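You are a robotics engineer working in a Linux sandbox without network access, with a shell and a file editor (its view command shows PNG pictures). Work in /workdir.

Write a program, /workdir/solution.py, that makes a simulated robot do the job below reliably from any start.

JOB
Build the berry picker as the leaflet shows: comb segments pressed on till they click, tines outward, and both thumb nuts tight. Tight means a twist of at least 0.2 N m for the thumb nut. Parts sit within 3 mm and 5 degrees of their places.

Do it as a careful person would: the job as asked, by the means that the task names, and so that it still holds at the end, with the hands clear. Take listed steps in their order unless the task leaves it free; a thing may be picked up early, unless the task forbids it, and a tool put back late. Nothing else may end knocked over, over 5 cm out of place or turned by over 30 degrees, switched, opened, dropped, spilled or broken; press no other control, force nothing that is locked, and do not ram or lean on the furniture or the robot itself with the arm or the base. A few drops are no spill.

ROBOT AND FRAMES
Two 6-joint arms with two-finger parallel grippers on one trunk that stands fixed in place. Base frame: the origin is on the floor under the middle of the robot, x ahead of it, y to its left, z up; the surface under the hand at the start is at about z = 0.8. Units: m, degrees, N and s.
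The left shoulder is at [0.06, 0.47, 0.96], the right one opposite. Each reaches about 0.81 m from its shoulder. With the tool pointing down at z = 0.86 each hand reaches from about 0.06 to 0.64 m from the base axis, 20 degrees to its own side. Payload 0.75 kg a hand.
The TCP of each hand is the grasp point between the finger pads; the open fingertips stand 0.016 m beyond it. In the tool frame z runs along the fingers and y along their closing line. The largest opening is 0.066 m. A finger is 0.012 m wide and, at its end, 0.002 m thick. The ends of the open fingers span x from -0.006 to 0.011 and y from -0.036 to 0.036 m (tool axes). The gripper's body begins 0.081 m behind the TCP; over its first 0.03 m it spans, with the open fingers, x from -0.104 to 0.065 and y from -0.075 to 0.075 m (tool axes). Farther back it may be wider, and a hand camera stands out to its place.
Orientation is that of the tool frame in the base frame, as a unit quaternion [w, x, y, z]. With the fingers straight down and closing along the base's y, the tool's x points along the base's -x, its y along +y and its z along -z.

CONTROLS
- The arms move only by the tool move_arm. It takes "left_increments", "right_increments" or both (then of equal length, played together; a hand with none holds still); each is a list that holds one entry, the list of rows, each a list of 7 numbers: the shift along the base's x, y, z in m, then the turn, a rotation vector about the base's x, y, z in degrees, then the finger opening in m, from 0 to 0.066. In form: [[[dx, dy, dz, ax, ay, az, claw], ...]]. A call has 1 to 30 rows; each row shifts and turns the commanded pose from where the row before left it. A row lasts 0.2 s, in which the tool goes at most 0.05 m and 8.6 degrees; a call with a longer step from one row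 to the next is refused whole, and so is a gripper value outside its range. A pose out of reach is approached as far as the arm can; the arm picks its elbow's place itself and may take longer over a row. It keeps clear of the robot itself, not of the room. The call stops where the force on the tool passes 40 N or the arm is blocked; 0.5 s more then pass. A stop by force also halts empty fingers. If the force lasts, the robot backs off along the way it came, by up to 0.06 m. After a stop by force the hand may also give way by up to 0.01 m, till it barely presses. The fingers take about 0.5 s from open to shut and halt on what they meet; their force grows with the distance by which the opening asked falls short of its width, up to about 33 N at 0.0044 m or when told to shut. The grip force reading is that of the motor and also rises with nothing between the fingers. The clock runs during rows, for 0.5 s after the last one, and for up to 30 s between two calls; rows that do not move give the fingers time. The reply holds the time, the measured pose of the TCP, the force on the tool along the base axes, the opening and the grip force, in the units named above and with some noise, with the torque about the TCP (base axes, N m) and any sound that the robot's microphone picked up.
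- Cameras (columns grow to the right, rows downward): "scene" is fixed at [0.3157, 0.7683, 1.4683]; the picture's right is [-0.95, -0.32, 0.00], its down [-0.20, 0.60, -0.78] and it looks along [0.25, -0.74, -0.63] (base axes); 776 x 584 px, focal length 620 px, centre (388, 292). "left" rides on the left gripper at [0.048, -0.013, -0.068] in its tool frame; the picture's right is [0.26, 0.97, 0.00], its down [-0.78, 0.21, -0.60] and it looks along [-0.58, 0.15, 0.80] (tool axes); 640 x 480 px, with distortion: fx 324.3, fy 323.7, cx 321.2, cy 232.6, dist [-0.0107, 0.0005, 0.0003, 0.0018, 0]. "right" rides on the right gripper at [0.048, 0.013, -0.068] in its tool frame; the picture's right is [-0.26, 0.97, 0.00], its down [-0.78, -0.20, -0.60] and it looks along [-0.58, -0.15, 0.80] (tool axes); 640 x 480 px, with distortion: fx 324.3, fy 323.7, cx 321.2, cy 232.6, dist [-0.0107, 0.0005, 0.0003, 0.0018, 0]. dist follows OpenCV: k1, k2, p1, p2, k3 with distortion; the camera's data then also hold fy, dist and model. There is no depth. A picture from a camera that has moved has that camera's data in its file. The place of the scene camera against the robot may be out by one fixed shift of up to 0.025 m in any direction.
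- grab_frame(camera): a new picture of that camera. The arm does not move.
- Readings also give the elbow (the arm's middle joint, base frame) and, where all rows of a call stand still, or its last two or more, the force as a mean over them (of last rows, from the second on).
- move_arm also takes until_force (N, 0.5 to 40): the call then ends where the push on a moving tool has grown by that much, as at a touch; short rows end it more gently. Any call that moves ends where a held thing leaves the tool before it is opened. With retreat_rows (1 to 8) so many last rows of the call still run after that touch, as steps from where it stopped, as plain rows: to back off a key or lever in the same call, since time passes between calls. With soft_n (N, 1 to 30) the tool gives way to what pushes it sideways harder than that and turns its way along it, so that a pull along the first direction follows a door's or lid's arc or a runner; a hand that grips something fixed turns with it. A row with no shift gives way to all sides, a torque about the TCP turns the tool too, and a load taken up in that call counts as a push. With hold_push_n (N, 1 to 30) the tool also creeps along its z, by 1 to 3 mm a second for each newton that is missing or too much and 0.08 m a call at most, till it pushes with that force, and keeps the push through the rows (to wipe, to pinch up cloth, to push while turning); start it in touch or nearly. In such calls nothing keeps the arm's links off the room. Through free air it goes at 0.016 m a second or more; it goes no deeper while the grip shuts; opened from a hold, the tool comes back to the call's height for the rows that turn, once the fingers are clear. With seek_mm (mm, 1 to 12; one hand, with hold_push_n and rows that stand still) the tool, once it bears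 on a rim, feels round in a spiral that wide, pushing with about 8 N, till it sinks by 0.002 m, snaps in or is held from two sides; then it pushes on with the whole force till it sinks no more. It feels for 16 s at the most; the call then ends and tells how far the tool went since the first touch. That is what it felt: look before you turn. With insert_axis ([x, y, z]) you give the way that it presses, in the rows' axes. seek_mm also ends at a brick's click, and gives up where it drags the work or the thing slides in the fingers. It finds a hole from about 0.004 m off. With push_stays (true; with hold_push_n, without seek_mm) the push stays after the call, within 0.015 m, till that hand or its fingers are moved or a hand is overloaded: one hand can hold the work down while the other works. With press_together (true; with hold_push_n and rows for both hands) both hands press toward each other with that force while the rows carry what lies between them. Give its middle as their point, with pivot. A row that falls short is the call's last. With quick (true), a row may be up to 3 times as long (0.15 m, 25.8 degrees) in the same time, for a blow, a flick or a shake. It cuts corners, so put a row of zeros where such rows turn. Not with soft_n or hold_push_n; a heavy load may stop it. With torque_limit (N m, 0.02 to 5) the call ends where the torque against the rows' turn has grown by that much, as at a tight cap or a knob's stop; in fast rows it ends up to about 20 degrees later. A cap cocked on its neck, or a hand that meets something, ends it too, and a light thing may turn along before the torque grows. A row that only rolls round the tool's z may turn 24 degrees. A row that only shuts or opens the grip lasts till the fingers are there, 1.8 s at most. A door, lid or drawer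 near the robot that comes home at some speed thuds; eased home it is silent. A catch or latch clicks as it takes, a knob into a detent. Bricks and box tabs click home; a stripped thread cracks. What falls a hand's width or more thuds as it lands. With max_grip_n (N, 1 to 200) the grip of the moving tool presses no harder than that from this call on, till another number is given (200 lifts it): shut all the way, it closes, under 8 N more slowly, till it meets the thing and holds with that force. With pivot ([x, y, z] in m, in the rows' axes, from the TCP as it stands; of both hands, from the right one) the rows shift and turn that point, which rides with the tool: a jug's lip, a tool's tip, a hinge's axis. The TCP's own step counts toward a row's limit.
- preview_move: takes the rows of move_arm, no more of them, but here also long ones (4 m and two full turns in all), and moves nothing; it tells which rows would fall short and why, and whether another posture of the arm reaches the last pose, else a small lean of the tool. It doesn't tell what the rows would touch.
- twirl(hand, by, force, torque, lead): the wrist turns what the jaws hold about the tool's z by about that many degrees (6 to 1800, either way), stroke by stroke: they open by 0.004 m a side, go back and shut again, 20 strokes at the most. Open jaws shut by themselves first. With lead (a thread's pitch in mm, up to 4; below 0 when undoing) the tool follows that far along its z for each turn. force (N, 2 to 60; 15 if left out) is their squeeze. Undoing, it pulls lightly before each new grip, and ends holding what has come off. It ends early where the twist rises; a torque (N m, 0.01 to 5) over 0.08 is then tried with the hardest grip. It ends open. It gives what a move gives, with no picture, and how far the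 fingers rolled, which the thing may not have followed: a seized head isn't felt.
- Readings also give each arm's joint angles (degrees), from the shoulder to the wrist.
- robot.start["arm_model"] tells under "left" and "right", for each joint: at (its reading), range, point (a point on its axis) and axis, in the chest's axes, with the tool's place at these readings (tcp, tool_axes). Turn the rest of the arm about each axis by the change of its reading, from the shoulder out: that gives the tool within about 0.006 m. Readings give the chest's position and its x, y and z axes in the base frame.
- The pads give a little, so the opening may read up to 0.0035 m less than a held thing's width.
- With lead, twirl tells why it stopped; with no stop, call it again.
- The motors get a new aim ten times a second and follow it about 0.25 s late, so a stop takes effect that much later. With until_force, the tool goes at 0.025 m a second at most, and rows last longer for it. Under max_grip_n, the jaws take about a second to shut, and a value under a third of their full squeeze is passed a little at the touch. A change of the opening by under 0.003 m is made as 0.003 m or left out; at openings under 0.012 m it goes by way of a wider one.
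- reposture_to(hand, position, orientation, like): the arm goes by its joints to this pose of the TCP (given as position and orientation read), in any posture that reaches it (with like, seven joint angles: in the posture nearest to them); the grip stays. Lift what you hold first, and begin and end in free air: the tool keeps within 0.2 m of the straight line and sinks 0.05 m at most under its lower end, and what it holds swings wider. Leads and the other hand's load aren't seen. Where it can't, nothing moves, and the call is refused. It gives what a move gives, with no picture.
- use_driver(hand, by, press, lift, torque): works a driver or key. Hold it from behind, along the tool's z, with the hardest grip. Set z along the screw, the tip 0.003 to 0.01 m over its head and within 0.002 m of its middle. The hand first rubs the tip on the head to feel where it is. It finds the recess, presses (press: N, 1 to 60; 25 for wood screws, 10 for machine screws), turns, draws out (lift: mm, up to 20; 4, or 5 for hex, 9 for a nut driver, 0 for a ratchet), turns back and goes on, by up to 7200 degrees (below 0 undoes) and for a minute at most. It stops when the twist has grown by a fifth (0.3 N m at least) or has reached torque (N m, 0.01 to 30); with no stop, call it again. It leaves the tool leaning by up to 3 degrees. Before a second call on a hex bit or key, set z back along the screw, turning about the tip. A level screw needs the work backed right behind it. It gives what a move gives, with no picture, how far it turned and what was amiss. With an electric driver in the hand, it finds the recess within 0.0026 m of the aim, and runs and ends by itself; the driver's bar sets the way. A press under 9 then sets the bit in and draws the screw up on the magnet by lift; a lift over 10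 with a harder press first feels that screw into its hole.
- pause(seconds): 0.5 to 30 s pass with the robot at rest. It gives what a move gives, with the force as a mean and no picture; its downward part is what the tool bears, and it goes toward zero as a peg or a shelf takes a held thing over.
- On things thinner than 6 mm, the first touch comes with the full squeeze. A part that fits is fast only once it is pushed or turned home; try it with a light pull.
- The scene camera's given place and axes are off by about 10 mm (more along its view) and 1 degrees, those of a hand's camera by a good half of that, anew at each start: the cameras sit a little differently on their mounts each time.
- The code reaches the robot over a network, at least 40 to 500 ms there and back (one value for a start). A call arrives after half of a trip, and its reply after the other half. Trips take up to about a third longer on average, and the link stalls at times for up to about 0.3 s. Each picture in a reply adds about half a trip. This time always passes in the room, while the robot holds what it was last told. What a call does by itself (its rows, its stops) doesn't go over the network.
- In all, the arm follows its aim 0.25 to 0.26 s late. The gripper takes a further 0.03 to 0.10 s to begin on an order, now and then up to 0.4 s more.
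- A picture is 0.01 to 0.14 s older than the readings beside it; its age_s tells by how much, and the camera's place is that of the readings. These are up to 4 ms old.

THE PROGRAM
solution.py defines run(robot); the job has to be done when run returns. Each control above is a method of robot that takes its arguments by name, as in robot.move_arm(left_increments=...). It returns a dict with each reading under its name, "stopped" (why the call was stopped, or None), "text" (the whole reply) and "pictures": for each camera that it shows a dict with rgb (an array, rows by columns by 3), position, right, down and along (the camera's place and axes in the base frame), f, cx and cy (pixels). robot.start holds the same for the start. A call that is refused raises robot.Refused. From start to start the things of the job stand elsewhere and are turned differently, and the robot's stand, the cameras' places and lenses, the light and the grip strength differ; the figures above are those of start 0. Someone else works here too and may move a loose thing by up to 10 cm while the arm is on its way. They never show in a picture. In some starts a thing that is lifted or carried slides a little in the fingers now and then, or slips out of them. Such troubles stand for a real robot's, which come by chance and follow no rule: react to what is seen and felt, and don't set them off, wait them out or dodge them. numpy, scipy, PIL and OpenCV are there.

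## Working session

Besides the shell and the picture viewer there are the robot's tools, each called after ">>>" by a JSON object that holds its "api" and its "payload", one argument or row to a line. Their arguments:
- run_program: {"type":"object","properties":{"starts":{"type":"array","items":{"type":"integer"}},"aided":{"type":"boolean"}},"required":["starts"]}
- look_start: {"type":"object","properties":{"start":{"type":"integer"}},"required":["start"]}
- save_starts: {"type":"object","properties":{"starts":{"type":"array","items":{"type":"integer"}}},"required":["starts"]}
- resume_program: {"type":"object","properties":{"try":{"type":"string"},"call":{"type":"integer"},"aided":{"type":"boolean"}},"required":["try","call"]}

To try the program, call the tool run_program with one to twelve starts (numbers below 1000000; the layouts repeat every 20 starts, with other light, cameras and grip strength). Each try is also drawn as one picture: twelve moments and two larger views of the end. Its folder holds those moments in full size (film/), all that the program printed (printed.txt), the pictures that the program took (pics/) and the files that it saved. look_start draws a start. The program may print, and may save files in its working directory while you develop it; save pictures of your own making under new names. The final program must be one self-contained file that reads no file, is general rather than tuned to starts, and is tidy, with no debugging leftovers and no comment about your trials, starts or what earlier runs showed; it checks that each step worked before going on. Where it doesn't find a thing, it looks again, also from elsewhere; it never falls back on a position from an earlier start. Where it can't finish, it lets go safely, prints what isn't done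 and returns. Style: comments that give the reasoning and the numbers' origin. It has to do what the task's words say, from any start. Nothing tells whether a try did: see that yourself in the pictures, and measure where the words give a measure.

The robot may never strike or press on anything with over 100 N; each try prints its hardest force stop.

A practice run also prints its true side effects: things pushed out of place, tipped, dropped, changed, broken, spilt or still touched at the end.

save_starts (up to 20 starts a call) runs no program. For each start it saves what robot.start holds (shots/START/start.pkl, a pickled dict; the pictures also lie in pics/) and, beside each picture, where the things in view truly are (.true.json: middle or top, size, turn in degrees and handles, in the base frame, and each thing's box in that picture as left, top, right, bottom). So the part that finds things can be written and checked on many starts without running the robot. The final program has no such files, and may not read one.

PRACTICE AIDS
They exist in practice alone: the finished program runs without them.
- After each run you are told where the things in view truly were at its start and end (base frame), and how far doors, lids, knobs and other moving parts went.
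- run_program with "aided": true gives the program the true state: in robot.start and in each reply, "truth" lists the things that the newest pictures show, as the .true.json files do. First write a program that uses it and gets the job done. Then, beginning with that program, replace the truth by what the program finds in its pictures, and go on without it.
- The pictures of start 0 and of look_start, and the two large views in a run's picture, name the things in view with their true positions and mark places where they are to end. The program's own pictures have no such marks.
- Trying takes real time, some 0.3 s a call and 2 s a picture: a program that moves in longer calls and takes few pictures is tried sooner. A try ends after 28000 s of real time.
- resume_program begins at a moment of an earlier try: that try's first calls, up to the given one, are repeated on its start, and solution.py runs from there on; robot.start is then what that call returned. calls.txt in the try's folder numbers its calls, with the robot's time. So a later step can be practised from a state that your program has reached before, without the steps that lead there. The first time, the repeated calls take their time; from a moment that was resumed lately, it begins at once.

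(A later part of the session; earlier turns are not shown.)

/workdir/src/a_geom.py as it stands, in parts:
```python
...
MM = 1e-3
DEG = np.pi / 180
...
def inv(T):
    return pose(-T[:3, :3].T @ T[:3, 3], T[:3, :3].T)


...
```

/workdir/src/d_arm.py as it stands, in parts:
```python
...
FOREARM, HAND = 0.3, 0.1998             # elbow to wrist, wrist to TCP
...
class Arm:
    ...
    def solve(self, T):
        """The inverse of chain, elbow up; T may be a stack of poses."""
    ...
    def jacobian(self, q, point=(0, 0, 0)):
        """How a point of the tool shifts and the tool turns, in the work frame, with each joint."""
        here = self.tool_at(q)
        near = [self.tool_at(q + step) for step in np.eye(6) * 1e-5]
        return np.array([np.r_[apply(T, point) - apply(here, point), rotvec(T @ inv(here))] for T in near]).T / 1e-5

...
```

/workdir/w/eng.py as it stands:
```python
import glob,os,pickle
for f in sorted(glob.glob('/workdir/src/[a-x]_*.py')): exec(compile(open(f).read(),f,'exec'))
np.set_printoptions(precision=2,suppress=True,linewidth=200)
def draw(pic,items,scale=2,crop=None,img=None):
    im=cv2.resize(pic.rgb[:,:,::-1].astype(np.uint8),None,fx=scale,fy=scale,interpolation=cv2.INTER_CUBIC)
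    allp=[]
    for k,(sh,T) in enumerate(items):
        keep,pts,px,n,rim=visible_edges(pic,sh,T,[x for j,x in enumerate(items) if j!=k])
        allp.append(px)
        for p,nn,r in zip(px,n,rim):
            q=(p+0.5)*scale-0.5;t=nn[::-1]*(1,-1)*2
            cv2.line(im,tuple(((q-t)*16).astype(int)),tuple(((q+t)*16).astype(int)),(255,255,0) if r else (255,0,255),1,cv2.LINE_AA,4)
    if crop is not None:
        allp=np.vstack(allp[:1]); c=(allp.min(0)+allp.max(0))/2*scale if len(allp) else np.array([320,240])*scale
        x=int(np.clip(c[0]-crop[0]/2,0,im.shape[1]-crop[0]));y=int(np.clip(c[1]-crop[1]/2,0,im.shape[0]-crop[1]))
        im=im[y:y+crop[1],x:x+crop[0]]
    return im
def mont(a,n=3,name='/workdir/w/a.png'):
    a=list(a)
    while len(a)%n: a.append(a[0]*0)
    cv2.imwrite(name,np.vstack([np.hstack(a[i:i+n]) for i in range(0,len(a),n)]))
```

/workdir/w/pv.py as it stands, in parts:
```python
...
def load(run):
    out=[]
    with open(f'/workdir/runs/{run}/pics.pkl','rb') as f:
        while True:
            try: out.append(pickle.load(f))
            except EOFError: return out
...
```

>>> {"api": "run_program", "payload": {
  "starts": [2,7]
}}

```text
start 2: the program ran to its end; ended at 523 s after 312 calls; force stops 0; side effects: none; picture: runs/009_start2/film.png
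truly, at the start (base frame, m): clamp bar middle [0.435, -0.315, 0.829], turned -90.0 degrees; picker side middle [0.505, 0.235, 0.852], turned -90.0 degrees; picker side middle [0.505, 0.175, 0.852], turned -90.0 degrees; picker back middle [0.555, -0.295, 0.852], turned -90.0 degrees; berry gate middle [0.505, -0.295, 0.847], turned -90.0 degrees; handle plate middle [0.314, -0.358, 0.84], turned -156.0 degrees; comb segment middle [0.397, 0.311, 0.824], turned 80.0 degrees; comb segment middle [0.501, 0.104, 0.824], turned 58.0 degrees; comb segment middle [0.345, 0.211, 0.824], turned -90.0 degrees; comb segment middle [0.288, 0.166, 0.824], turned -84.0 degrees; comb segment middle [0.345, 0.115, 0.824], turned -90.0 degrees; comb segment middle [0.288, -0.161, 0.824], turned -89.0 degrees; thumb nut middle [0.282, -0.089, 0.823], turned -2.0 degrees; thumb nut middle [0.25, 0.032, 0.823], turned -71.0 degrees; picker floor middle [0.425, -0.045, 0.862], turned -90.0 degrees; picker work board middle [0.445, -0.045, 0.807], turned -90.0 degrees
truly, at the end (base frame, m): clamp bar middle [0.435, -0.315, 0.829], turned -90.0 degrees; picker side middle [0.505, 0.235, 0.852], turned -90.0 degrees; picker side middle [0.505, 0.175, 0.852], turned -90.0 degrees; picker back middle [0.555, -0.295, 0.852], turned -90.0 degrees; berry gate middle [0.505, -0.295, 0.847], turned -90.0 degrees; handle plate middle [0.314, -0.358, 0.84], turned -156.0 degrees; comb segment middle [0.397, 0.311, 0.824], turned 80.0 degrees; comb segment middle [0.501, 0.104, 0.824], turned 58.0 degrees; comb segment middle [0.345, 0.211, 0.824], turned -90.0 degrees; comb segment middle [0.288, 0.166, 0.824], turned -84.0 degrees; comb segment middle [0.345, 0.115, 0.824], turned -90.0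 degrees; comb segment middle [0.288, -0.161, 0.824], turned -89.0 degrees; thumb nut middle [0.282, -0.089, 0.823], turned -2.0 degrees; thumb nut middle [0.25, 0.032, 0.823], turned -71.0 degrees; grow bag rim middle [0.429, 0.536, 0.993]; open grow bag middle [0.429, 0.536, 0.876], turned -90.0 degrees

start 7: the program ran to its end; ended at 478 s after 312 calls; force stops 0; side effects: none; picture: runs/009_start7/film.png
truly, at the start (base frame, m): clamp bar middle [0.444, -0.353, 0.822], turned -104.0 degrees; picker side middle [0.505, 0.285, 0.852], turned -90.0 degrees; picker side middle [0.505, 0.225, 0.852], turned -90.0 degrees; picker back middle [0.555, -0.245, 0.852], turned -90.0 degrees; berry gate middle [0.505, -0.245, 0.847], turned -90.0 degrees; handle plate middle [0.336, -0.295, 0.84], turned 88.0 degrees; comb segment middle [0.38, 0.375, 0.824], turned -113.0 degrees; comb segment middle [0.302, 0.319, 0.824], turned 87.0 degrees; comb segment middle [0.393, 0.252, 0.824], turned 21.0 degrees; comb segment middle [0.477, 0.137, 0.824], turned 48.0 degrees; comb segment middle [0.289, 0.205, 0.824], turned -78.0 degrees; comb segment middle [0.31, 0.114, 0.824], turned -146.0 degrees; thumb nut middle [0.337, -0.187, 0.823], turned 14.0 degrees; thumb nut middle [0.258, 0.012, 0.823], turned -90.0 degrees; picker floor middle [0.425, 0.005, 0.862], turned -90.0 degrees; picker work board middle [0.445, 0.005, 0.807], turned -90.0 degrees
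truly, at the end (base frame, m): clamp bar middle [0.444, -0.353, 0.822], turned -104.0 degrees; picker side middle [0.505, 0.285, 0.852], turned -90.0 degrees; picker side middle [0.505, 0.225, 0.852], turned -90.0 degrees; picker back middle [0.555, -0.245, 0.852], turned -90.0 degrees; berry gate middle [0.505, -0.245, 0.847], turned -90.0 degrees; handle plate middle [0.336, -0.295, 0.84], turned 88.0 degrees; comb segment middle [0.38, 0.375, 0.824], turned -113.0 degrees; comb segment middle [0.302, 0.319, 0.824], turned 87.0 degrees; comb segment middle [0.393, 0.252, 0.824], turned 21.0 degrees; comb segment middle [0.477, 0.137, 0.824], turned 48.0 degrees; comb segment middle [0.289, 0.205, 0.824], turned -78.0 degrees; comb segment middle [0.31, 0.114, 0.824], turned -146.0 degrees; thumb nut middle [0.337, -0.187, 0.823], turned 14.0 degrees; thumb nut middle [0.258, 0.012, 0.823], turned -90.0 degrees; grow bag rim middle [0.429, 0.586, 0.993]; open grow bag middle [0.429, 0.586, 0.876], turned -90.0 degrees
```

```bash
cd /workdir/w; cat > t20.py <<'EOF'
from eng import *
for run in ('009_start2','009_start7'):
  L=pickle.load(open(f'../runs/{run}/log.pkl','rb'))
  for arm in('left','right'):
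    E=[x for x in L if x['arm']==arm and x['tag']=='edge']
    print(run,arm)
    rows=[]
    for a,b in zip(E[::2],E[1::2]):
        la,lb=(a['aim']-a['q'])/DEG,(b['aim']-b['q'])/DEG
        ta,tb=[x['J'].T@np.r_[x['F'],x['M']] for x in(a,b)]
        rows.append(np.r_[a['q']/DEG,(la+lb)/2,(la-lb)/2,(ta+tb)/2,(ta-tb)/2])
    R=np.array(rows);R=R[np.argsort(R[:,1])]
    if run=='009_start2' and arm=='left':
        for r in R: print(r[:6].round(),r[6:12],r[12:18],r[18:24],r[24:30])
    print(' mean',R[:,6:12].mean(0),R[:,12:18].mean(0),R[:,18:24].mean(0),R[:,24:30].mean(0));print(' sd  ',R[:,6:12].std(0),R[:,12:18].std(0),R[:,18:24].std(0),R[:,24:30].std(0))
L=pickle.load(open(f'../runs/009_start2/log.pkl','rb'))
for j in (0,1,2,4):
    S=[x for x in L if x['tag']=='stair%d'%j]
    for g in (0,1):
        s=S[g*14:g*14+14];q0=s[0]['q0']
        print('j',j,'aim',np.array([(x['aim']-q0)[j]/DEG for x in s]));print('    q  ',np.array([(x['q']-q0)[j]/DEG for x in s]),'others',np.ptp([x['q'] for x in s],axis=0)/DEG)
EOF
python t20.py
```

```text
009_start2 left
[ 51.   9. 101. -18.  84.  74.] [-0.07 -1.01 -0.17 -0.15 -0.22 -0.04] [0.28 0.55 0.46 0.16 0.16 0.31] [ 0.07  0.25 -0.02  0.02 -0.16 -0.01] [-0.16 -1.43 -1.03 -0.53  0.02 -0.15]
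[52. 13. 96.  4. 50. 13.] [ 0.1  -1.02 -0.49  0.1  -0.43 -0.03] [ 0.08  0.55  0.3   0.09  0.14 -0.13] [ 0.05  0.49  0.38 -0.01  0.13 -0.02] [-0.23 -1.92 -1.24 -0.16 -0.28 -0.07]
[49. 15. 91. -7. 55. 29.] [ 0.11 -0.94 -0.82 -0.14 -0.06  0.14] [0.32 0.86 0.19 0.1  0.4  0.47] [0.11 0.47 0.1  0.06 0.   0.01] [-0.24 -2.15 -1.69 -0.38 -0.39 -0.19]
[46. 17. 87.  1. 82. 74.] [-0.02 -1.15 -0.41  0.04  0.01  0.07] [0.22 0.7  0.43 0.27 0.02 0.42] [ 0.03  0.3   0.11  0.01 -0.06 -0.02] [-0.2  -1.7  -1.28 -0.29 -0.02 -0.16]
[28. 20. 87. 15. 81. 81.] [-0.04 -1.16 -0.45  0.12 -0.04  0.  ] [0.27 0.74 0.35 0.07 0.3  0.24] [-0.1   0.38  0.18 -0.01 -0.09  0.06] [-0.23 -1.65 -1.09 -0.07 -0.04 -0.12]
[40. 24. 77. 10. 87. 93.] [ 0.06 -1.3  -0.34  0.15  0.04  0.11] [0.22 0.74 0.46 0.18 0.13 0.14] [ 0.03  0.49  0.14 -0.   -0.13  0.  ] [-0.19 -1.89 -1.36 -0.1  -0.17 -0.13]
[52. 26. 72. 11. 86. 81.] [ 0.07 -1.07 -0.68  0.14  0.15  0.02] [0.17 0.87 0.31 0.02 0.25 0.26] [-0.12  0.48  0.09 -0.03 -0.18  0.01] [-0.27 -1.96 -1.44 -0.09 -0.24 -0.12]
[55. 30. 72. -2. 78. 98.] [-0.11 -1.07 -0.75  0.05  0.1  -0.28] [ 0.33  0.87  0.26 -0.05  0.31  0.4 ] [-0.1   0.44  0.06 -0.07 -0.17 -0.02] [-0.34 -2.33 -1.56 -0.28 -0.21 -0.11]
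[ 42.  32.  69.  21.  88. -33.] [-0.   -1.34 -0.46  0.26 -0.07 -0.1 ] [0.32 0.8  0.41 0.11 0.12 0.48] [-0.09  0.48  0.13 -0.07 -0.08 -0.01] [-0.31 -1.92 -1.21 -0.   -0.05 -0.1 ]
[28. 32. 62.  9. 84. 53.] [ 0.01 -1.6   0.05  0.27 -0.3  -0.09] [0.32 0.84 0.23 0.09 0.31 0.39] [-0.01  0.47  0.04  0.01 -0.17 -0.  ] [-0.31 -2.2  -1.53 -0.14 -0.25 -0.14]
[ 33.  32.  66.   6.  87. 112.] [-0.04 -1.46  0.02  0.1  -0.34 -0.21] [0.31 0.93 0.03 0.16 0.43 0.18] [ 0.05  0.42  0.16  0.05 -0.09  0.02] [-0.2  -2.17 -1.51 -0.13 -0.18 -0.14]
[47. 36. 62.  4. 92. 97.] [-0.01 -1.1  -0.69  0.08 -0.12  0.08] [ 0.25  0.54  0.91  0.15 -0.16  0.24] [ 0.07  0.51  0.09  0.02 -0.16 -0.  ] [-0.24 -2.03 -1.27 -0.19 -0.12 -0.14]
[54. 37. 61. 10. 92. 76.] [ 0.11 -1.37 -0.4  -0.02 -0.09  0.02] [ 0.33  0.83  0.31 -0.06  0.15  0.37] [-0.15  0.66  0.3  -0.   -0.06 -0.  ] [-0.19 -1.88 -1.01 -0.01  0.02 -0.13]
[ 62.  38.  57.   1.  83. 143.] [ 0.   -1.21 -0.84  0.12  0.17  0.02] [0.18 0.91 0.39 0.09 0.11 0.45] [-0.17  0.53  0.11 -0.05 -0.13  0.03] [-0.18 -2.39 -1.52 -0.21 -0.25 -0.12]
 mean [ 0.01 -1.2  -0.46  0.08 -0.09 -0.02] [0.26 0.77 0.36 0.1  0.19 0.3 ] [-0.02  0.46  0.13 -0.   -0.1   0.  ] [-0.24 -1.97 -1.34 -0.18 -0.15 -0.13]
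 sd   [0.07 0.18 0.27 0.12 0.18 0.11] [0.07 0.13 0.19 0.08 0.15 0.16] [0.09 0.09 0.1  0.04 0.08 0.02] [0.05 0.26 0.2  0.14 0.12 0.03]
009_start2 right
 mean [ 0.06 -1.15 -0.55  0.03  0.06 -0.01] [0.31 0.72 0.3  0.12 0.14 0.2 ] [ 0.01  0.26 -0.14  0.01 -0.29  0.  ] [-0.32 -1.69 -0.9  -0.23  0.16 -0.09]
 sd   [0.06 0.24 0.25 0.12 0.15 0.09] [0.07 0.15 0.29 0.07 0.16 0.13] [0.06 0.37 0.59 0.03 0.44 0.04] [0.06 0.29 0.49 0.07 0.34 0.03]
009_start7 left
 mean [ 0.02 -1.16 -0.5   0.05 -0.05  0.06] [0.3  0.67 0.36 0.07 0.09 0.29] [-0.02  0.45  0.19 -0.   -0.05 -0.01] [-0.25 -1.71 -0.89 -0.19  0.1  -0.11]
 sd   [0.07 0.18 0.17 0.12 0.16 0.16] [0.04 0.09 0.07 0.12 0.09 0.11] [0.09 0.17 0.29 0.06 0.19 0.03] [0.07 0.2  0.36 0.14 0.25 0.03]
009_start7 right
 mean [ 0.08 -1.15 -0.55  0.02  0.03  0.04] [0.17 0.72 0.31 0.17 0.13 0.23] [-0.02  0.36  0.01 -0.01 -0.18 -0.  ] [-0.18 -1.6  -0.76 -0.2   0.21 -0.12]
 sd   [0.07 0.19 0.22 0.14 0.16 0.13] [0.05 0.11 0.15 0.06 0.11 0.07] [0.08 0.23 0.32 0.04 0.23 0.02] [0.07 0.25 0.42 0.08 0.33 0.02]
j 0 aim [ 0.17  0.26  0.34  0.42  0.51  0.6   0.68  0.17  0.09  0.   -0.09 -0.17 -0.26 -0.34]
    q   [-0.01  0.    0.    0.16  0.16  0.33  0.35  0.35  0.35  0.33  0.29  0.15  0.11 -0.05] others [0.4  0.14 0.2  0.17 0.25 0.23]
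j 0 aim [ 0.17  0.25  0.34  0.42  0.51  0.6   0.68  0.17  0.08  0.   -0.08 -0.17 -0.25 -0.34]
    q   [-0.01 -0.01 -0.01  0.03  0.16  0.26  0.28  0.27  0.27  0.12  0.12  0.07  0.   -0.06] others [0.34 0.18 0.51 0.17 0.91 0.13]
j 1 aim [-0.23 -0.07  0.1   0.26  0.43  0.59  0.76 -0.23 -0.4  -0.56 -0.73 -0.89 -1.06 -1.22]
    q   [0.15 0.37 0.46 0.57 1.03 1.09 1.06 1.08 1.03 1.03 1.05 1.03 1.07 0.91] others [0.05 0.94 0.38 0.24 0.59 0.13]
j 1 aim [-0.26 -0.1   0.07  0.23  0.4   0.56  0.73 -0.26 -0.43 -0.59 -0.76 -0.92 -1.09 -1.25]
    q   [0.33 0.83 0.82 1.18 1.21 1.18 1.23 1.28 1.22 1.25 1.25 1.18 1.18 1.05] others [0.04 0.95 0.44 0.08 0.9  0.16]
j 2 aim [-0.71 -0.56 -0.42 -0.27 -0.13  0.02  0.16 -0.71 -0.85 -1.   -1.14 -1.29 -1.43 -1.58]
    q   [-0.01 -0.07  0.04  0.17 -0.    0.3   0.52  0.41  0.07 -0.22 -0.22 -0.34 -0.36 -0.84] others [0.06 0.29 1.35 0.31 0.53 0.22]
j 2 aim [-0.71 -0.56 -0.42 -0.27 -0.13  0.02  0.16 -0.71 -0.85 -1.   -1.14 -1.29 -1.43 -1.58]
    q   [ 0.    0.03  0.24  0.43  0.14  0.06  0.41 -0.07 -0.31 -0.31 -0.61 -0.9  -1.12 -1.31] others [0.05 0.4  1.73 0.1  0.95 0.08]
j 4 aim [ 0.14  0.21  0.28  0.35  0.42  0.49  0.56  0.14  0.07  0.   -0.07 -0.14 -0.21 -0.28]
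    q   [ 0.    0.    0.    0.69  0.69  0.72  0.72 -0.   -0.   -0.   -0.   -0.   -0.    0.1 ] others [0.03 0.24 0.56 0.12 0.72 0.05]
j 4 aim [ 0.14  0.21  0.28  0.35  0.42  0.49  0.56  0.14  0.07  0.   -0.07 -0.14 -0.21 -0.28]
    q   [ 0.    0.08  0.08  0.08  0.08  0.13  0.13  0.34  0.34  0.46  0.43  0.43 -0.29 -0.29] others [0.04 0.36 0.7  0.03 0.75 0.12]
```

```bash
cd /workdir/w; cat > t21.py <<'EOF'
from eng import *
class R: pass
r=R();r.start=pickle.load(open('../shots/2/start.pkl','rb'));A=Arm(r,'left')
L=pickle.load(open(f'../runs/009_start2/log.pkl','rb'))
for j in (0,1,4):
    S=[x for x in L if x['tag']=='stair%d'%j]
    for g in (0,):
        s=S[g*14:g*14+14];q0=s[0]['q0'];print('joint',j,q0/DEG)
        for x in s:
            t=x['J'].T@np.r_[x['F'],x['M']]
            print((x['aim']-q0)/DEG,(x['q']-q0)/DEG,t,np.array(x['ja'])[[0,1,3,4,5,6]])
print(L[5]['text'])
EOF
python t21.py
```

```text
joint 0 [ 30.22  30.13  62.16   3.05  85.05 109.63]
[ 0.17 -0.57 -1.    0.    0.    0.  ] [-0.01 -0.01 -0.05  0.04 -0.05  0.06] [-0.03  1.74  3.96 -0.19  2.56 -0.09] [ 30.2  30.1  62.1   3.1  84.9 109.6]
[ 0.26 -0.57 -1.    0.    0.    0.  ] [ 0.   -0.02 -0.04  0.04 -0.05  0.07] [-0.16  1.38  4.06 -0.26  2.93 -0.1 ] [ 30.3  30.1  62.1   3.1  84.9 109.6]
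[ 0.34 -0.57 -1.    0.    0.    0.  ] [ 0.   -0.02 -0.04  0.04 -0.05  0.07] [-0.15  1.14  3.62 -0.12  2.68  0.1 ] [ 30.3  30.1  62.1   3.1  84.9 109.6]
[ 0.42 -0.57 -1.    0.    0.    0.  ] [ 0.16 -0.01 -0.03  0.04 -0.07  0.07] [-0.31  1.69  4.49 -0.24  3.17  0.04] [ 30.4  30.2  62.1   3.1  84.9 109.6]
[ 0.51 -0.57 -1.    0.    0.    0.  ] [ 0.16 -0.01 -0.03  0.04 -0.07  0.07] [-0.07  1.64  4.44 -0.23  3.16  0.01] [ 30.4  30.2  62.1   3.1  84.9 109.6]
[ 0.6  -0.57 -1.    0.    0.    0.  ] [ 0.33  0.03 -0.09 -0.08 -0.1   0.08] [-0.24  0.27  1.64 -0.17  1.41 -0.05] [ 30.5  30.2  62.1   3.1  84.9 109.6]
[ 0.68 -0.57 -1.    0.    0.    0.  ] [ 0.35  0.03 -0.09 -0.08 -0.1   0.11] [-0.33  0.41  1.74 -0.24  1.43 -0.04] [ 30.6  30.2  62.1   3.1  84.9 109.6]
[ 0.17 -0.57 -1.    0.    0.    0.  ] [ 0.35  0.04 -0.1  -0.07 -0.09 -0.06] [-0.03  0.41  1.63 -0.05  1.31  0.19] [ 30.5  30.2  62.1   3.1  84.9 109.6]
[ 0.09 -0.57 -1.    0.    0.    0.  ] [ 0.35  0.04 -0.1  -0.07 -0.09 -0.06] [0.34 0.39 1.63 0.09 1.31 0.13] [ 30.5  30.2  62.1   3.1  84.9 109.6]
[ 0.   -0.57 -1.    0.    0.    0.  ] [ 0.33  0.   -0.03 -0.03 -0.23 -0.08] [ 0.44  0.56  2.21 -0.02  1.8  -0.14] [ 30.5  30.1  62.1   3.1  84.8 109.6]
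[-0.09 -0.57 -1.    0.    0.    0.  ] [ 0.29  0.01 -0.04 -0.03 -0.23 -0.12] [ 0.47  0.51  2.03  0.03  1.64 -0.1 ] [ 30.5  30.1  62.1   3.1  84.8 109.6]
[-0.17 -0.57 -1.    0.    0.    0.  ] [ 0.15 -0.01 -0.05 -0.03 -0.2  -0.01] [ 0.34  0.24  1.39  0.02  1.21 -0.02] [ 30.3  30.1  62.1   3.1  84.8 109.6]
[-0.26 -0.57 -1.    0.    0.    0.  ] [ 0.11 -0.   -0.06 -0.03 -0.19 -0.05] [0.42 0.45 2.24 0.1  1.82 0.02] [ 30.3  30.1  62.1   3.1  84.8 109.6]
[-0.34 -0.57 -1.    0.    0.    0.  ] [-0.05 -0.11  0.11 -0.13 -0.3   0.02] [0.49 0.36 1.8  0.09 1.48 0.08] [ 30.1  30.1  62.1   3.1  84.8 109.5]
joint 1 [ 30.16  30.02  62.27   2.92  84.75 109.66]
[ 0.   -0.23 -1.    0.    0.    0.  ] [-0.02  0.15 -0.21  0.15 -0.01 -0.03] [-0.05  0.35  2.41 -0.14  2.05 -0.01] [ 30.1  30.2  62.1   3.1  84.6 109.6]
[ 0.   -0.07 -1.    0.    0.    0.  ] [ 0.    0.37 -0.1  -0.08 -0.06 -0.08] [-0.14  1.19  3.42 -0.05  2.43  0.01] [ 30.1  30.5  62.1   2.9  84.7 109.6]
[ 0.   0.1 -1.   0.   0.   0. ] [ 0.    0.46 -0.24 -0.08  0.   -0.07] [-0.26 -0.14  1.32 -0.06  1.35  0.01] [ 30.1  30.5  62.1   2.9  84.6 109.6]
[ 0.    0.26 -1.    0.    0.    0.  ] [-0.01  0.57 -0.16  0.03 -0.15 -0.02] [ 0.12  0.03  1.8  -0.05  1.7   0.02] [ 30.1  30.6  62.1   3.   84.5 109.5]
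[ 0.    0.43 -1.    0.    0.    0.  ] [-0.02  1.03 -0.3   0.01  0.26 -0.11] [0.12 0.35 2.36 0.04 1.9  0.02] [ 30.1  31.1  61.9   3.   85.  109.5]
[ 0.    0.59 -1.    0.    0.    0.  ] [-0.05  1.09 -0.42  0.06 -0.16 -0.15] [ 0.15 -0.7  -0.04 -0.02  0.39  0.03] [ 30.1  31.1  61.9   3.   84.5 109.5]
[ 0.    0.76 -1.    0.    0.    0.  ] [-0.02  1.06 -0.36 -0.01 -0.33 -0.12] [ 0.09 -1.03 -0.49  0.06  0.17  0.09] [ 30.1  31.1  61.9   3.   84.4 109.5]
[ 0.   -0.23 -1.    0.    0.    0.  ] [-0.03  1.08 -0.41  0.02 -0.04 -0.12] [-0.05  0.12 -0.39 -0.06 -0.49  0.04] [ 30.1  31.1  61.9   3.   84.6 109.6]
[ 0.  -0.4 -1.   0.   0.   0. ] [-0.02  1.03 -0.28 -0.02 -0.02 -0.11] [ 0.17  1.1   0.43  0.08 -0.17  0.  ] [ 30.1  31.1  61.9   3.   84.8 109.6]
[ 0.   -0.56 -1.    0.    0.    0.  ] [-0.02  1.03 -0.28 -0.02 -0.02 -0.11] [-0.19  0.89 -0.21 -0.02 -0.68 -0.01] [ 30.1  31.1  61.9   3.   84.8 109.6]
[ 0.   -0.73 -1.    0.    0.    0.  ] [-0.04  1.05 -0.32 -0.06  0.11 -0.12] [-0.37  1.74  0.49 -0.07 -0.38  0.01] [ 30.1  31.1  61.9   2.9  84.9 109.6]
[ 0.   -0.89 -1.    0.    0.    0.  ] [-0.03  1.03 -0.28 -0.06  0.09 -0.12] [ 0.05  2.19  1.35  0.02 -0.02 -0.02] [ 30.1  31.1  61.9   2.9  84.9 109.6]
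[ 0.   -1.06 -1.    0.    0.    0.  ] [-0.01  1.07 -0.48 -0.09 -0.01 -0.09] [-0.02  2.03  0.26 -0.12 -0.75  0.02] [ 30.1  31.1  61.8   2.9  84.6 109.6]
[ 0.   -1.22 -1.    0.    0.    0.  ] [-0.01  0.91 -0.32 -0.05 -0.12 -0.1 ] [-0.09  1.78 -0.21 -0.17 -1.19 -0.04] [ 30.1  31.   61.8   2.9  84.7 109.6]
joint 4 [ 30.12  31.17  61.11   2.96  84.64 109.61]
[ 0.   -0.57 -1.    0.    0.14  0.  ] [0. 0. 0. 0. 0. 0.] [-0.05  0.56  2.15 -0.04  1.73  0.03] [ 30.1  31.2  61.1   3.   84.7 109.5]
[ 0.   -0.57 -1.    0.    0.21  0.  ] [0. 0. 0. 0. 0. 0.] [ 0.03  0.86  2.3  -0.    1.71  0.01] [ 30.1  31.2  61.1   3.   84.7 109.5]
[ 0.   -0.57 -1.    0.    0.28  0.  ] [0. 0. 0. 0. 0. 0.] [-0.    0.69  2.28 -0.    1.79  0.05] [ 30.1  31.2  61.1   3.   84.6 109.5]
[ 0.   -0.57 -1.    0.    0.35  0.  ] [ 0.03  0.19 -0.49  0.09  0.69  0.05] [ 0.34  1.48  4.04 -0.1   2.82 -0.01] [ 30.1  31.4  60.6   3.1  85.3 109.5]
[ 0.   -0.57 -1.    0.    0.42  0.  ] [ 0.03  0.19 -0.49  0.09  0.69  0.05] [ 0.28  1.46  4.33 -0.06  3.09  0.04] [ 30.1  31.4  60.6   3.1  85.3 109.5]
[ 0.   -0.57 -1.    0.    0.49  0.  ] [ 0.03  0.22 -0.54  0.09  0.72  0.05] [ 0.09  0.23  1.83 -0.08  1.62  0.06] [ 30.1  31.4  60.6   3.1  85.3 109.5]
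[ 0.   -0.57 -1.    0.    0.56  0.  ] [ 0.03  0.22 -0.54  0.09  0.72  0.05] [ 0.24  0.04  1.42 -0.04  1.34  0.02] [ 30.1  31.4  60.6   3.1  85.3 109.5]
[ 0.   -0.57 -1.    0.    0.14  0.  ] [ 0.01  0.24 -0.56  0.12 -0.    0.01] [ 0.09 -0.78 -0.65  0.1  -0.11  0.03] [ 30.1  31.4  60.6   3.1  84.5 109.5]
[ 0.   -0.57 -1.    0.    0.07  0.  ] [ 0.01  0.24 -0.56  0.12 -0.    0.01] [-0.13 -1.32 -1.81  0.04 -0.87  0.01] [ 30.1  31.4  60.6   3.1  84.5 109.5]
[ 0.   -0.57 -1.    0.    0.    0.  ] [ 0.01  0.24 -0.56  0.12 -0.    0.01] [-0.17 -1.2  -1.78  0.05 -0.91  0.05] [ 30.1  31.4  60.6   3.1  84.5 109.5]
[ 0.   -0.57 -1.    0.   -0.07  0.  ] [ 0.01  0.24 -0.56  0.12 -0.    0.01] [ 0.02 -0.15  0.65  0.02  0.62  0.05] [ 30.1  31.4  60.6   3.1  84.5 109.5]
[ 0.   -0.57 -1.    0.   -0.14  0.  ] [ 0.01  0.24 -0.56  0.12 -0.    0.01] [-0.11 -0.09  0.74 -0.02  0.68  0.05] [ 30.1  31.4  60.6   3.1  84.5 109.5]
[ 0.   -0.57 -1.    0.   -0.21  0.  ] [ 0.01  0.24 -0.56  0.12 -0.    0.01] [0.08 0.1  0.85 0.06 0.69 0.07] [ 30.1  31.4  60.6   3.1  84.5 109.5]
[ 0.   -0.57 -1.    0.   -0.28  0.  ] [ 0.03  0.22 -0.54  0.08  0.1   0.03] [0.11 1.06 3.4  0.02 2.46 0.06] [ 30.1  31.4  60.6   3.1  84.6 109.5]
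time_s: 17.1
left_position: [0.4185, 0.1076, 0.9659]
left_orientation: [-0.018, -0.418, 0.908, 0.004]
left_wrist_force: [-0.2, -0.1, -5.3]
left_mean force: [-0.08, -1.15, -4.7]
left_moment: [0.05, 0.14, 0.13]
left_finger_gap: 0.066
left_gripper_force: 0.0
left_joint angles: [44.6, 33.2, 0.0, 59.2, 1.7, 88.8, 94.0]
left_elbow: [0.2118, 0.319, 1.1781]
right_position: [0.2205, -0.3279, 1.1173]
right_orientation: [-0.005, -0.002, 1.0, -0.005]
right_wrist_force: [3.6, 4.9, 3.5]
right_mean force: [3.44, 4.85, 4.61]
right_moment: [0.03, -0.05, -0.07]
right_finger_gap: 0.066
right_gripper_force: 0.1
right_joint angles: [41.5, -25.7, 0.0, 104.0, 0.0, 102.6, 41.2]
right_elbow: [0.003, -0.521, 1.2559]
left joints allow a turn about the tool's z of: [260.0, -80.0]
chest position: [-0.0001, 0.0, 0.96]
chest axes: [[1.0, 0.0, 0.0], [0.0, 1.0, 0.0], [0.0, 0.0, 1.0]]
```

```bash
cd /workdir/w; cat > t22.py <<'EOF'
from eng import *
class R: pass
r=R();r.start=pickle.load(open('../shots/2/start.pkl','rb'))
for run in ('009_start2','009_start7'):
  L=pickle.load(open(f'../runs/{run}/log.pkl','rb'))
  for arm in('left','right'):
    A=Arm(r,arm)
    E=[x for x in L if x['arm']==arm and x['tag']=='edge']
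    for name in ('full','pinv','wrist','3x3','damp.05','damp.1','wpinv'):
        Ms=[];y=[];ym=[];Mm=[]
        for a,b in zip(E[::2],E[1::2]):
            J=a['J'];Jw=A.jacobian(a['q'],(0,0,-HAND))
            if name=='full':M=np.linalg.inv(J.T)[:3]
            if name=='pinv':M=np.linalg.pinv(J[:3].T)
            if name=='wrist':M=np.linalg.pinv(Jw[:3].T)
            if name=='3x3':M=np.linalg.pinv((J[:3]*[1,1,1,0,0,0]).T)
            if name[:4]=='damp':M=np.linalg.solve(J@J.T+float(name[4:])**2*np.eye(6),J)[:3]
            if name=='wpinv':M=np.linalg.solve(J[:3]@J[:3].T+.05**2*np.eye(3),J[:3])
            Ms.append(M);y.append((np.array(a['F'])-b['F'])/2)
        M=np.vstack(Ms);y=np.concatenate(y);t=np.linalg.lstsq(M,y,rcond=1e-6)[0]
        print(run,arm,name,t,'res',np.std(M@t-y).round(2),'of',y.std().round(2))
L=pickle.load(open(f'../runs/009_start2/log.pkl','rb'))
for x in [x for x in L if x['tag']=='stair4'][:14]: print(np.array(x['F']),np.array(x['M']))
for x in [x for x in L if x['tag']=='edge'][:10]: print(np.array(x['F']),np.array(x['M']),x['q']/DEG)
EOF
python t22.py
```

```text
009_start2 left full [-0.12 -1.79 -1.14 -0.19  0.01 -0.21] res 0.43 of 1.64
009_start2 left pinv [-0.23 -1.71 -1.3  -0.39  0.14  0.  ] res 0.47 of 1.64
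009_start2 left wrist [-0.34 -1.79 -1.13 -0.    0.    0.  ] res 0.43 of 1.64
009_start2 left 3x3 [-0.35 -1.77 -1.13  0.    0.    0.  ] res 0.49 of 1.64
009_start2 left damp.05 [-0.15 -1.82 -1.19 -0.17  0.02 -0.19] res 0.41 of 1.64
009_start2 left damp.1 [-0.24 -1.95 -1.39 -0.14  0.   -0.14] res 0.39 of 1.64
009_start2 left wpinv [-0.22 -1.76 -1.27 -0.4   0.1   0.  ] res 0.46 of 1.64
009_start2 right full [-2.6  -1.56 -0.68  0.4   0.17  2.2 ] res 1.06 of 2.26
009_start2 right pinv [-0.16 -0.03 -2.97 -0.58  2.9   0.  ] res 0.92 of 2.26
009_start2 right wrist [-0.38 -1.78 -0.87 -0.   -0.   -0.  ] res 1.14 of 2.26
009_start2 right 3x3 [-0.36 -1.47 -0.6   0.    0.    0.  ] res 1.12 of 2.26
009_start2 right damp.05 [-2.6  -1.05 -0.17  0.55  0.72  2.19] res 1.09 of 2.26
009_start2 right damp.1 [-2.43 -0.14  0.7   0.8   1.75  1.98] res 1.11 of 2.26
009_start2 right wpinv [-0.17 -0.02 -3.03 -0.58  2.98  0.  ] res 0.91 of 2.26
009_start7 left full [-0.27 -1.96 -1.07 -0.11 -0.2  -0.09] res 0.72 of 1.59
009_start7 left pinv [-0.31 -0.24 -2.7  -0.15  2.77  0.  ] res 0.58 of 1.59
009_start7 left wrist [-0.35 -1.76 -0.87 -0.   -0.    0.  ] res 0.73 of 1.59
009_start7 left 3x3 [-0.33 -1.49 -0.62  0.    0.    0.  ] res 0.73 of 1.59
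009_start7 left damp.05 [-0.23 -1.96 -1.06 -0.12 -0.16 -0.13] res 0.72 of 1.59
009_start7 left damp.1 [-0.18 -2.   -1.07 -0.13 -0.09 -0.2 ] res 0.72 of 1.59
009_start7 left wpinv [-0.31 -0.23 -2.74 -0.14  2.83  0.  ] res 0.58 of 1.59
009_start7 right full [-0.6  -2.44 -1.53 -0.3  -0.72  0.34] res 1.15 of 2.25
009_start7 right pinv [ 0.19 -0.47 -2.03 -1.1   2.02  0.  ] res 1.03 of 2.25
009_start7 right wrist [-0.29 -1.73 -0.82  0.    0.    0.  ] res 1.15 of 2.25
009_start7 right 3x3 [-0.26 -1.38 -0.49  0.    0.    0.  ] res 1.12 of 2.25
009_start7 right damp.05 [-0.94 -1.89 -0.96  0.   -0.14  0.66] res 1.15 of 2.25
009_start7 right damp.1 [-1.14 -0.99 -0.05  0.42  0.87  0.81] res 1.16 of 2.25
009_start7 right wpinv [ 0.18 -0.47 -2.07 -1.11  2.08  0.  ] res 1.03 of 2.25
[-6.85  4.23 -1.09] [0.04 0.11 0.02]
[-6.76  4.03 -1.66] [0.03 0.12 0.  ]
[-7.1   4.23 -1.3 ] [0.04 0.13 0.04]
[-12.9    7.07  -3.57] [ 0.04 -0.19  0.  ]
[-14.01   7.79  -3.57] [ 0.   -0.16  0.05]
[-6.59  3.68 -0.45] [0.14 0.05 0.06]
[-5.56  2.79 -0.06] [0.15 0.03 0.02]
[ 0.77 -0.71  1.77] [0.03 0.12 0.02]
[ 4.35 -2.36  2.99] [0.05 0.15 0.  ]
[ 4.48 -2.43  2.74] [0.03 0.15 0.04]
[-3.06  1.71  0.05] [-0.04 -0.06  0.05]
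[-3.13  2.05 -0.06] [-0.05 -0.04  0.05]
[-3.29  1.67 -0.39] [-0.04 -0.03  0.07]
[-11.2    6.41  -2.69] [-0.1  -0.1   0.07]
[0.6  0.61 2.63] [-0.03 -0.16 -0.02] [27.86 20.32 87.14 15.04 80.59 81.35]
[ 0.06 -0.82 -4.43] [-0.03  0.08  0.17] [25.4  17.79 83.84 12.18 78.2  78.83]
[ 1.42 -0.63  2.82] [-0.02 -0.12 -0.15] [47.11 36.02 61.55  4.47 91.99 96.52]
[-0.08 -1.15 -4.7 ] [0.05 0.14 0.13] [44.61 33.1  59.37  1.77 88.68 93.99]
[ 1.78 -0.43  3.52] [-0.05 -0.11 -0.14] [54.51 29.5  71.98 -2.47 78.29 98.34]
[-0.16 -0.81 -5.36] [ 0.   -0.02  0.09] [52.18 27.24 68.5  -5.58 75.9  96.13]
[-0.12  0.94  2.75] [-0.01 -0.14 -0.05] [51.96 12.58 95.55  4.18 50.04 12.58]
[ 0.27 -1.23 -4.37] [0.06 0.15 0.02] [49.12  9.67 92.16  1.35 47.32  9.31]
[1.26 0.11 3.09] [-0.06 -0.11 -0.22] [ 50.99   9.18 101.1  -17.69  83.9   74.34]
[-0.08 -1.33 -4.35] [0.   0.09 0.18] [ 48.55   6.28  98.01 -20.37  81.22  71.97]
```

```bash
cd /workdir/w; cat > t23.py <<'EOF'
from eng import *
class R: pass
r=R();r.start=pickle.load(open('../shots/2/start.pkl','rb'))
def tau(A,x):
    J=A.jacobian(x['q'],(0,0,-HAND));return -np.r_[J[:3,:3].T@x['F'],J[3:,3:].T@x['M']]
L=pickle.load(open(f'../runs/009_start2/log.pkl','rb'));A=Arm(r,'left')
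K=np.array([60,160,190,37,37,20])
for x in [x for x in L if x['tag']=='edge'][:12]: print(tau(A,x),(x['aim']-x['q'])/DEG)
for j in (0,1,2,4):
    s=[x for x in L if x['tag']=='stair%d'%j][:14];print('joint',j)
    D=np.array([x['q']+tau(A,x)/K-x['aim'] for x in s]);D-=D.mean(0)
    for x,d in zip(s,D): print(round((x['aim']-s[0]['q0'])[j]/DEG,2),tau(A,x),d/DEG,x['J']@d/np.r_[[MM]*3,[DEG]*3])
EOF
python t23.py
```

```text
[0.37 1.13 0.77 0.05 0.15 0.05] [ 0.23 -0.43 -0.1   0.19  0.27  0.24]
[-0.32 -2.04 -1.28 -0.09 -0.03 -0.18] [-0.31 -1.9  -0.79  0.05 -0.34 -0.24]
[0.32 1.23 0.9  0.09 0.09 0.14] [ 0.24 -0.56  0.22  0.23 -0.28  0.32]
[-0.45 -2.57 -1.4  -0.07 -0.13 -0.13] [-0.27 -1.64 -1.6  -0.07  0.03 -0.15]
[0.59 1.5  1.12 0.09 0.11 0.14] [ 0.23 -0.21 -0.49 -0.    0.41  0.11]
[-0.3  -2.74 -1.58  0.01  0.   -0.09] [-0.44 -1.94 -1.    0.11 -0.2  -0.68]
[0.2  1.28 0.71 0.11 0.09 0.09] [ 0.18 -0.48 -0.19  0.19 -0.29 -0.16]
[-0.24 -2.01 -1.22 -0.08 -0.14 -0.06] [ 0.01 -1.57 -0.8   0.01 -0.57  0.1 ]
[0.41 1.07 0.94 0.12 0.17 0.16] [ 0.21 -0.47  0.29  0.01 -0.06  0.28]
[-0.36 -1.87 -1.19 -0.11 -0.11 -0.14] [-0.34 -1.56 -0.62 -0.31 -0.38 -0.35]
[ 0.39  1.3   1.05  0.1  -0.01  0.14] [ 0.33 -0.76  0.28  0.36  0.02  0.3 ]
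[-0.4  -2.58 -1.48 -0.11 -0.01 -0.14] [-0.31 -2.45 -0.19  0.19 -0.61 -0.48]
joint 0
0.17 [ 0.24  0.8  -1.41  0.04  0.15  0.09] [ 0.03 -0.15 -0.24  0.05  0.42  0.31] [-0.75 -0.05  2.52 -0.03  0.07  0.26]
0.26 [ 0.4   1.54 -1.14  0.06  0.01  0.1 ] [ 0.11  0.11 -0.14  0.07  0.2   0.37] [-0.75 -0.99 -0.21  0.02  0.2   0.24]
0.34 [ 0.19  1.54 -0.94  0.02 -0.04 -0.1 ] [-0.18  0.11 -0.08  0.    0.12 -0.22] [ 0.76  1.42 -0.57  0.08  0.12 -0.05]
0.42 [ 0.43  1.47 -1.32  0.02 -0.04 -0.04] [ 0.12  0.09 -0.19  0.01  0.11 -0.05] [-0.29 -1.1   0.17  0.    0.02 -0.18]
0.51 [ 0.22  1.53 -1.28  0.1  -0.05 -0.01] [-0.16  0.11 -0.17  0.13  0.09  0.04] [ 0.84  0.68 -0.03 -0.1   0.09  0.21]
0.6 [ 0.36  1.14 -0.23  0.02 -0.13  0.05] [ 0.05  0.01  0.09 -0.11 -0.06  0.23] [-0.12 -0.02 -0.6   0.11 -0.01  0.18]
0.68 [ 0.42  1.01 -0.32  0.06 -0.12  0.04] [ 0.05 -0.03  0.05 -0.05 -0.05  0.21] [-0.21 -0.26 -0.04  0.03 -0.03  0.15]
0.17 [-0.1   0.91 -0.31  0.07 -0.11 -0.19] [ 0.06 -0.06  0.05 -0.02 -0.02 -0.61] [-0.37 -0.36  0.28  0.01 -0.08 -0.67]
0.09 [-0.4   0.92 -0.32  0.05 -0.07 -0.13] [-0.14 -0.06  0.04 -0.06  0.03 -0.44] [ 0.49  1.36  0.25  0.06 -0.04 -0.3 ]
0.0 [-0.21  1.23 -0.42  0.09 -0.16  0.14] [ 0.11  0.02  0.08  0.04 -0.24  0.3 ] [-0.1  -1.22 -0.54 -0.11 -0.08  0.21]
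-0.09 [-0.29  1.12 -0.4   0.07 -0.13  0.1 ] [ 0.08 -0.01  0.08  0.02 -0.18  0.15] [-0.12 -0.84 -0.27 -0.08 -0.08  0.08]
-0.17 [-0.26  0.97 -0.18  0.08 -0.15  0.02] [ 0.05 -0.09  0.13  0.02 -0.19  0.03] [-0.17 -0.52  0.08 -0.09 -0.11 -0.01]
-0.26 [-0.34  1.37 -0.42  0.02 -0.06 -0.02] [ 0.02  0.06  0.05 -0.06 -0.04 -0.12] [ 0.    0.06 -0.84  0.09  0.02 -0.13]
-0.34 [-0.49  1.12 -0.32  0.09 -0.09 -0.08] [-0.2  -0.13  0.25 -0.05 -0.19 -0.21] [ 0.78  1.86 -0.2   0.01 -0.1   0.  ]
joint 1
-0.23 [ 0.16  1.7  -0.36  0.07 -0.11  0.01] [ 0.11  0.    0.11  0.25 -0.1   0.12] [-1.   -1.58 -0.56 -0.21  0.15  0.03]
-0.07 [ 0.24  1.24 -0.99 -0.08  0.04 -0.01] [ 0.21 -0.11  0.04 -0.21  0.08  0.02] [-1.   -0.79  0.76  0.18 -0.1  -0.2 ]
0.1 [ 0.31  1.48  0.03 -0.06 -0.14 -0.01] [ 0.28 -0.1   0.2  -0.17 -0.14  0.04] [-1.25 -1.5  -0.16  0.12 -0.12 -0.24]
0.26 [-0.06  1.67 -0.11  0.07 -0.14 -0.02] [-0.08 -0.09  0.23  0.13 -0.3   0.04] [ 0.28  0.18 -0.43 -0.19 -0.06  0.15]
0.43 [-0.04  1.55 -0.46 -0.04  0.07 -0.02] [-0.08  0.16 -0.01 -0.05  0.44 -0.03] [-0.83  1.5  -1.48  0.35  0.49  0.03]
0.59 [-0.16  1.09  0.44  0.09 -0.11 -0.03] [-0.22 -0.1   0.14  0.21 -0.26 -0.11] [ 0.97  0.92  0.21 -0.28 -0.09  0.14]
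0.76 [-0.18  1.2   0.66  0.03 -0.11 -0.09] [-0.21 -0.26  0.27  0.04 -0.43 -0.26] [ 1.26  1.26  0.96 -0.24 -0.36 -0.02]
-0.23 [-0.02 -0.6  -0.09  0.06  0.12 -0.04] [-0.07  0.1  -0.01  0.12  0.21 -0.11] [-0.48  0.51 -0.86  0.05  0.31 -0.05]
-0.4 [-0.18 -1.27 -0.6  -0.03 -0.03 -0.  ] [-0.21 -0.02 -0.03 -0.06  0.01  0.02] [ 1.16  1.76  0.35  0.03 -0.07  0.22]
-0.56 [ 0.16 -1.57 -0.47 -0.05  0.04  0.01] [ 0.12  0.04  0.01 -0.1   0.12  0.05] [-0.75 -0.35 -0.42  0.17  0.1  -0.07]
-0.73 [ 0.34 -2.12 -0.87 -0.09 -0.14 -0.01] [ 0.27  0.02 -0.15 -0.2  -0.04 -0.02] [-0.27 -1.78  0.56  0.09 -0.25 -0.29]
-0.89 [-0.03 -2.21 -1.37 -0.06  0.14  0.02] [-0.08  0.14 -0.27 -0.15  0.38  0.09] [0.36 1.18 0.12 0.25 0.15 0.14]
-1.06 [-0.04 -2.77 -1.01  0.1  -0.13 -0.02] [-0.07  0.14 -0.35  0.06 -0.13 -0.02] [ 1.75 -0.56  0.65 -0.22 -0.26  0.06]
-1.22 [ 0.06 -2.97 -0.98  0.12  0.12  0.04] [ 0.03  0.07 -0.18  0.13  0.14  0.15] [-0.2  -0.74  0.33 -0.1   0.1   0.12]
joint 2
-0.71 [-0.03  1.14 -0.68  0.04 -0.11 -0.03] [-0.06 -0.07 -0.03  0.03 -0.22 -0.12] [ 0.97 -0.09  0.88 -0.18 -0.28 -0.05]
-0.56 [-0.21  1.18 -0.68  0.09  0.13 -0.06] [-0.25  0.01 -0.24  0.29  0.34 -0.23] [ 0.41  1.19  1.17 -0.2   0.23  0.02]
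-0.42 [ 0.1   1.28 -0.56 -0.08  0.14  0.01] [ 0.07  0.12 -0.23 -0.2   0.45  0.02] [-0.56  0.37  0.07  0.34  0.19 -0.08]
-0.27 [ 0.05  1.27 -0.32 -0.09 -0.14 -0.01] [ 0.02  0.09 -0.18 -0.22 -0.08 -0.05] [ 1.14 -0.01  0.17  0.1  -0.27 -0.09]
-0.13 [ 0.17  0.7   1.13 -0.09 -0.14  0.01] [ 0.16 -0.   -0.06 -0.25 -0.29  0.03] [ 0.74 -1.1   0.34  0.04 -0.43 -0.14]
0.02 [ 0.25  0.19  1.08 -0.07 -0.11  0.07] [ 0.24 -0.15  0.08 -0.26 -0.47  0.36] [ 0.47 -1.72  0.92 -0.05 -0.57  0.12]
0.16 [-0.05  0.62  0.83  0.07 -0.11 -0.02] [-0.08 -0.06  0.08  0.28 -0.14  0.03] [ 0.07 -0.3   0.15 -0.3   0.04  0.14]
-0.71 [ 0.05  0.3  -0.96  0.03  0.14 -0.01] [ 0.04 -0.16  0.29  0.08  0.06  0.09] [-1.48  0.13 -0.16  0.03  0.21  0.06]
-0.85 [-0.04  0.57 -1.39  0.03  0.12 -0.06] [-0.1   0.01 -0.02  0.18  0.33 -0.25] [-0.77  0.74  0.02 -0.    0.35 -0.16]
-1.0 [-0.15  0.81 -0.9  -0.01 -0.14  0.02] [-0.18  0.07 -0.02  0.1  -0.01  0.02] [ 0.78  1.07 -0.51 -0.06  0.09  0.21]
-1.14 [ 0.16  0.84 -1.12 -0.03 -0.04 -0.  ] [ 0.12  0.08  0.06  0.06  0.14 -0.05] [-1.25 -0.7  -1.05  0.09  0.27 -0.17]
-1.29 [-0.02  0.92 -0.79 -0.   -0.09  0.03] [-0.03  0.02  0.18  0.   -0.13  0.14] [-0.06  0.3  -1.09  0.03  0.07  0.18]
-1.43 [ 0.04  0.77 -1.42 -0.05  0.05 -0.02] [ 0.03 -0.04  0.12 -0.07  0.11  0.01] [-0.75  0.38 -0.33  0.16  0.13 -0.03]
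-1.58 [ 0.06  0.9  -0.74 -0.02 -0.11 -0.02] [ 0.02  0.07 -0.01 -0.01 -0.1   0.  ] [ 0.28 -0.28 -0.57 -0.01 -0.04 -0.01]
joint 4
0.14 [ 0.11  1.17 -0.42 -0.02 -0.11 -0.03] [ 0.12 -0.11  0.37 -0.13 -0.34  0.01] [-0.5  -0.46 -0.92  0.07 -0.14 -0.1 ]
0.21 [ 0.05  0.84 -0.59 -0.03 -0.12 -0.01] [ 0.06 -0.23  0.31 -0.15 -0.42  0.06] [ 0.19 -0.14  0.42 -0.04 -0.36  0.02]
0.28 [ 0.05  1.11 -0.49 -0.03 -0.13 -0.05] [ 0.06 -0.13  0.35 -0.15 -0.51 -0.06] [ 0.37 -0.26 -0.6  -0.02 -0.33 -0.1 ]
0.35 [-0.19  1.34 -1.22  0.13  0.14  0.01] [-0.14  0.14 -0.36  0.2   0.54  0.17] [-0.17  0.7   0.62 -0.01  0.39  0.28]
0.42 [-0.15  1.63 -1.24  0.08  0.14 -0.04] [-0.1   0.24 -0.36  0.12  0.47  0.02] [ 0.08  0.55 -0.27  0.07  0.36  0.1 ]
0.49 [-0.07  1.39 -0.21  0.09 -0.11 -0.06] [-0.02  0.19 -0.11  0.14  0.03 -0.04] [ 0.14 -0.48 -1.1  -0.07  0.16 -0.02]
0.56 [-0.19  1.3  -0.08  0.11 -0.1  -0.02] [-0.14  0.16 -0.07  0.17 -0.02  0.08] [ 0.69  0.35 -1.01 -0.12  0.15  0.22]
0.14 [-0.12  0.68  0.54 -0.03 -0.12 -0.03] [-0.09 -0.05  0.09 -0.03 -0.35  0.01] [ 1.21  0.33 -0.02 -0.12 -0.28  0.12]
0.07 [ 0.07  0.46  0.95 -0.03 -0.15 -0.01] [ 0.09 -0.13  0.21 -0.03 -0.34  0.06] [-0.08 -0.82  0.04 -0.1  -0.22 -0.01]
0.0 [ 0.07  0.3   0.87 -0.05 -0.14 -0.05] [ 0.1  -0.18  0.19 -0.06 -0.25 -0.05] [-0.25 -0.63  0.65 -0.07 -0.24 -0.14]
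-0.07 [-0.03  0.78 -0.02 -0.01  0.07 -0.05] [-0.   -0.01 -0.08  0.01  0.16 -0.04] [-0.24  0.12  0.49  0.03  0.06 -0.04]
-0.14 [ 0.1   0.77 -0.06 -0.02  0.06 -0.05] [ 0.12 -0.01 -0.09 -0.02  0.21 -0.04] [-0.9  -0.7   0.55  0.07  0.08 -0.18]
-0.21 [-0.11  0.59 -0.15 -0.02  0.05 -0.07] [-0.08 -0.08 -0.12 -0.01  0.26 -0.1 ] [-0.05  0.87  1.28  0.05  0.04 -0.04]
-0.28 [-0.04  1.4  -0.94 -0.04  0.14 -0.06] [ 0.    0.2  -0.33 -0.08  0.57 -0.07] [-0.51  0.57 -0.11  0.29  0.33 -0.1 ]
```

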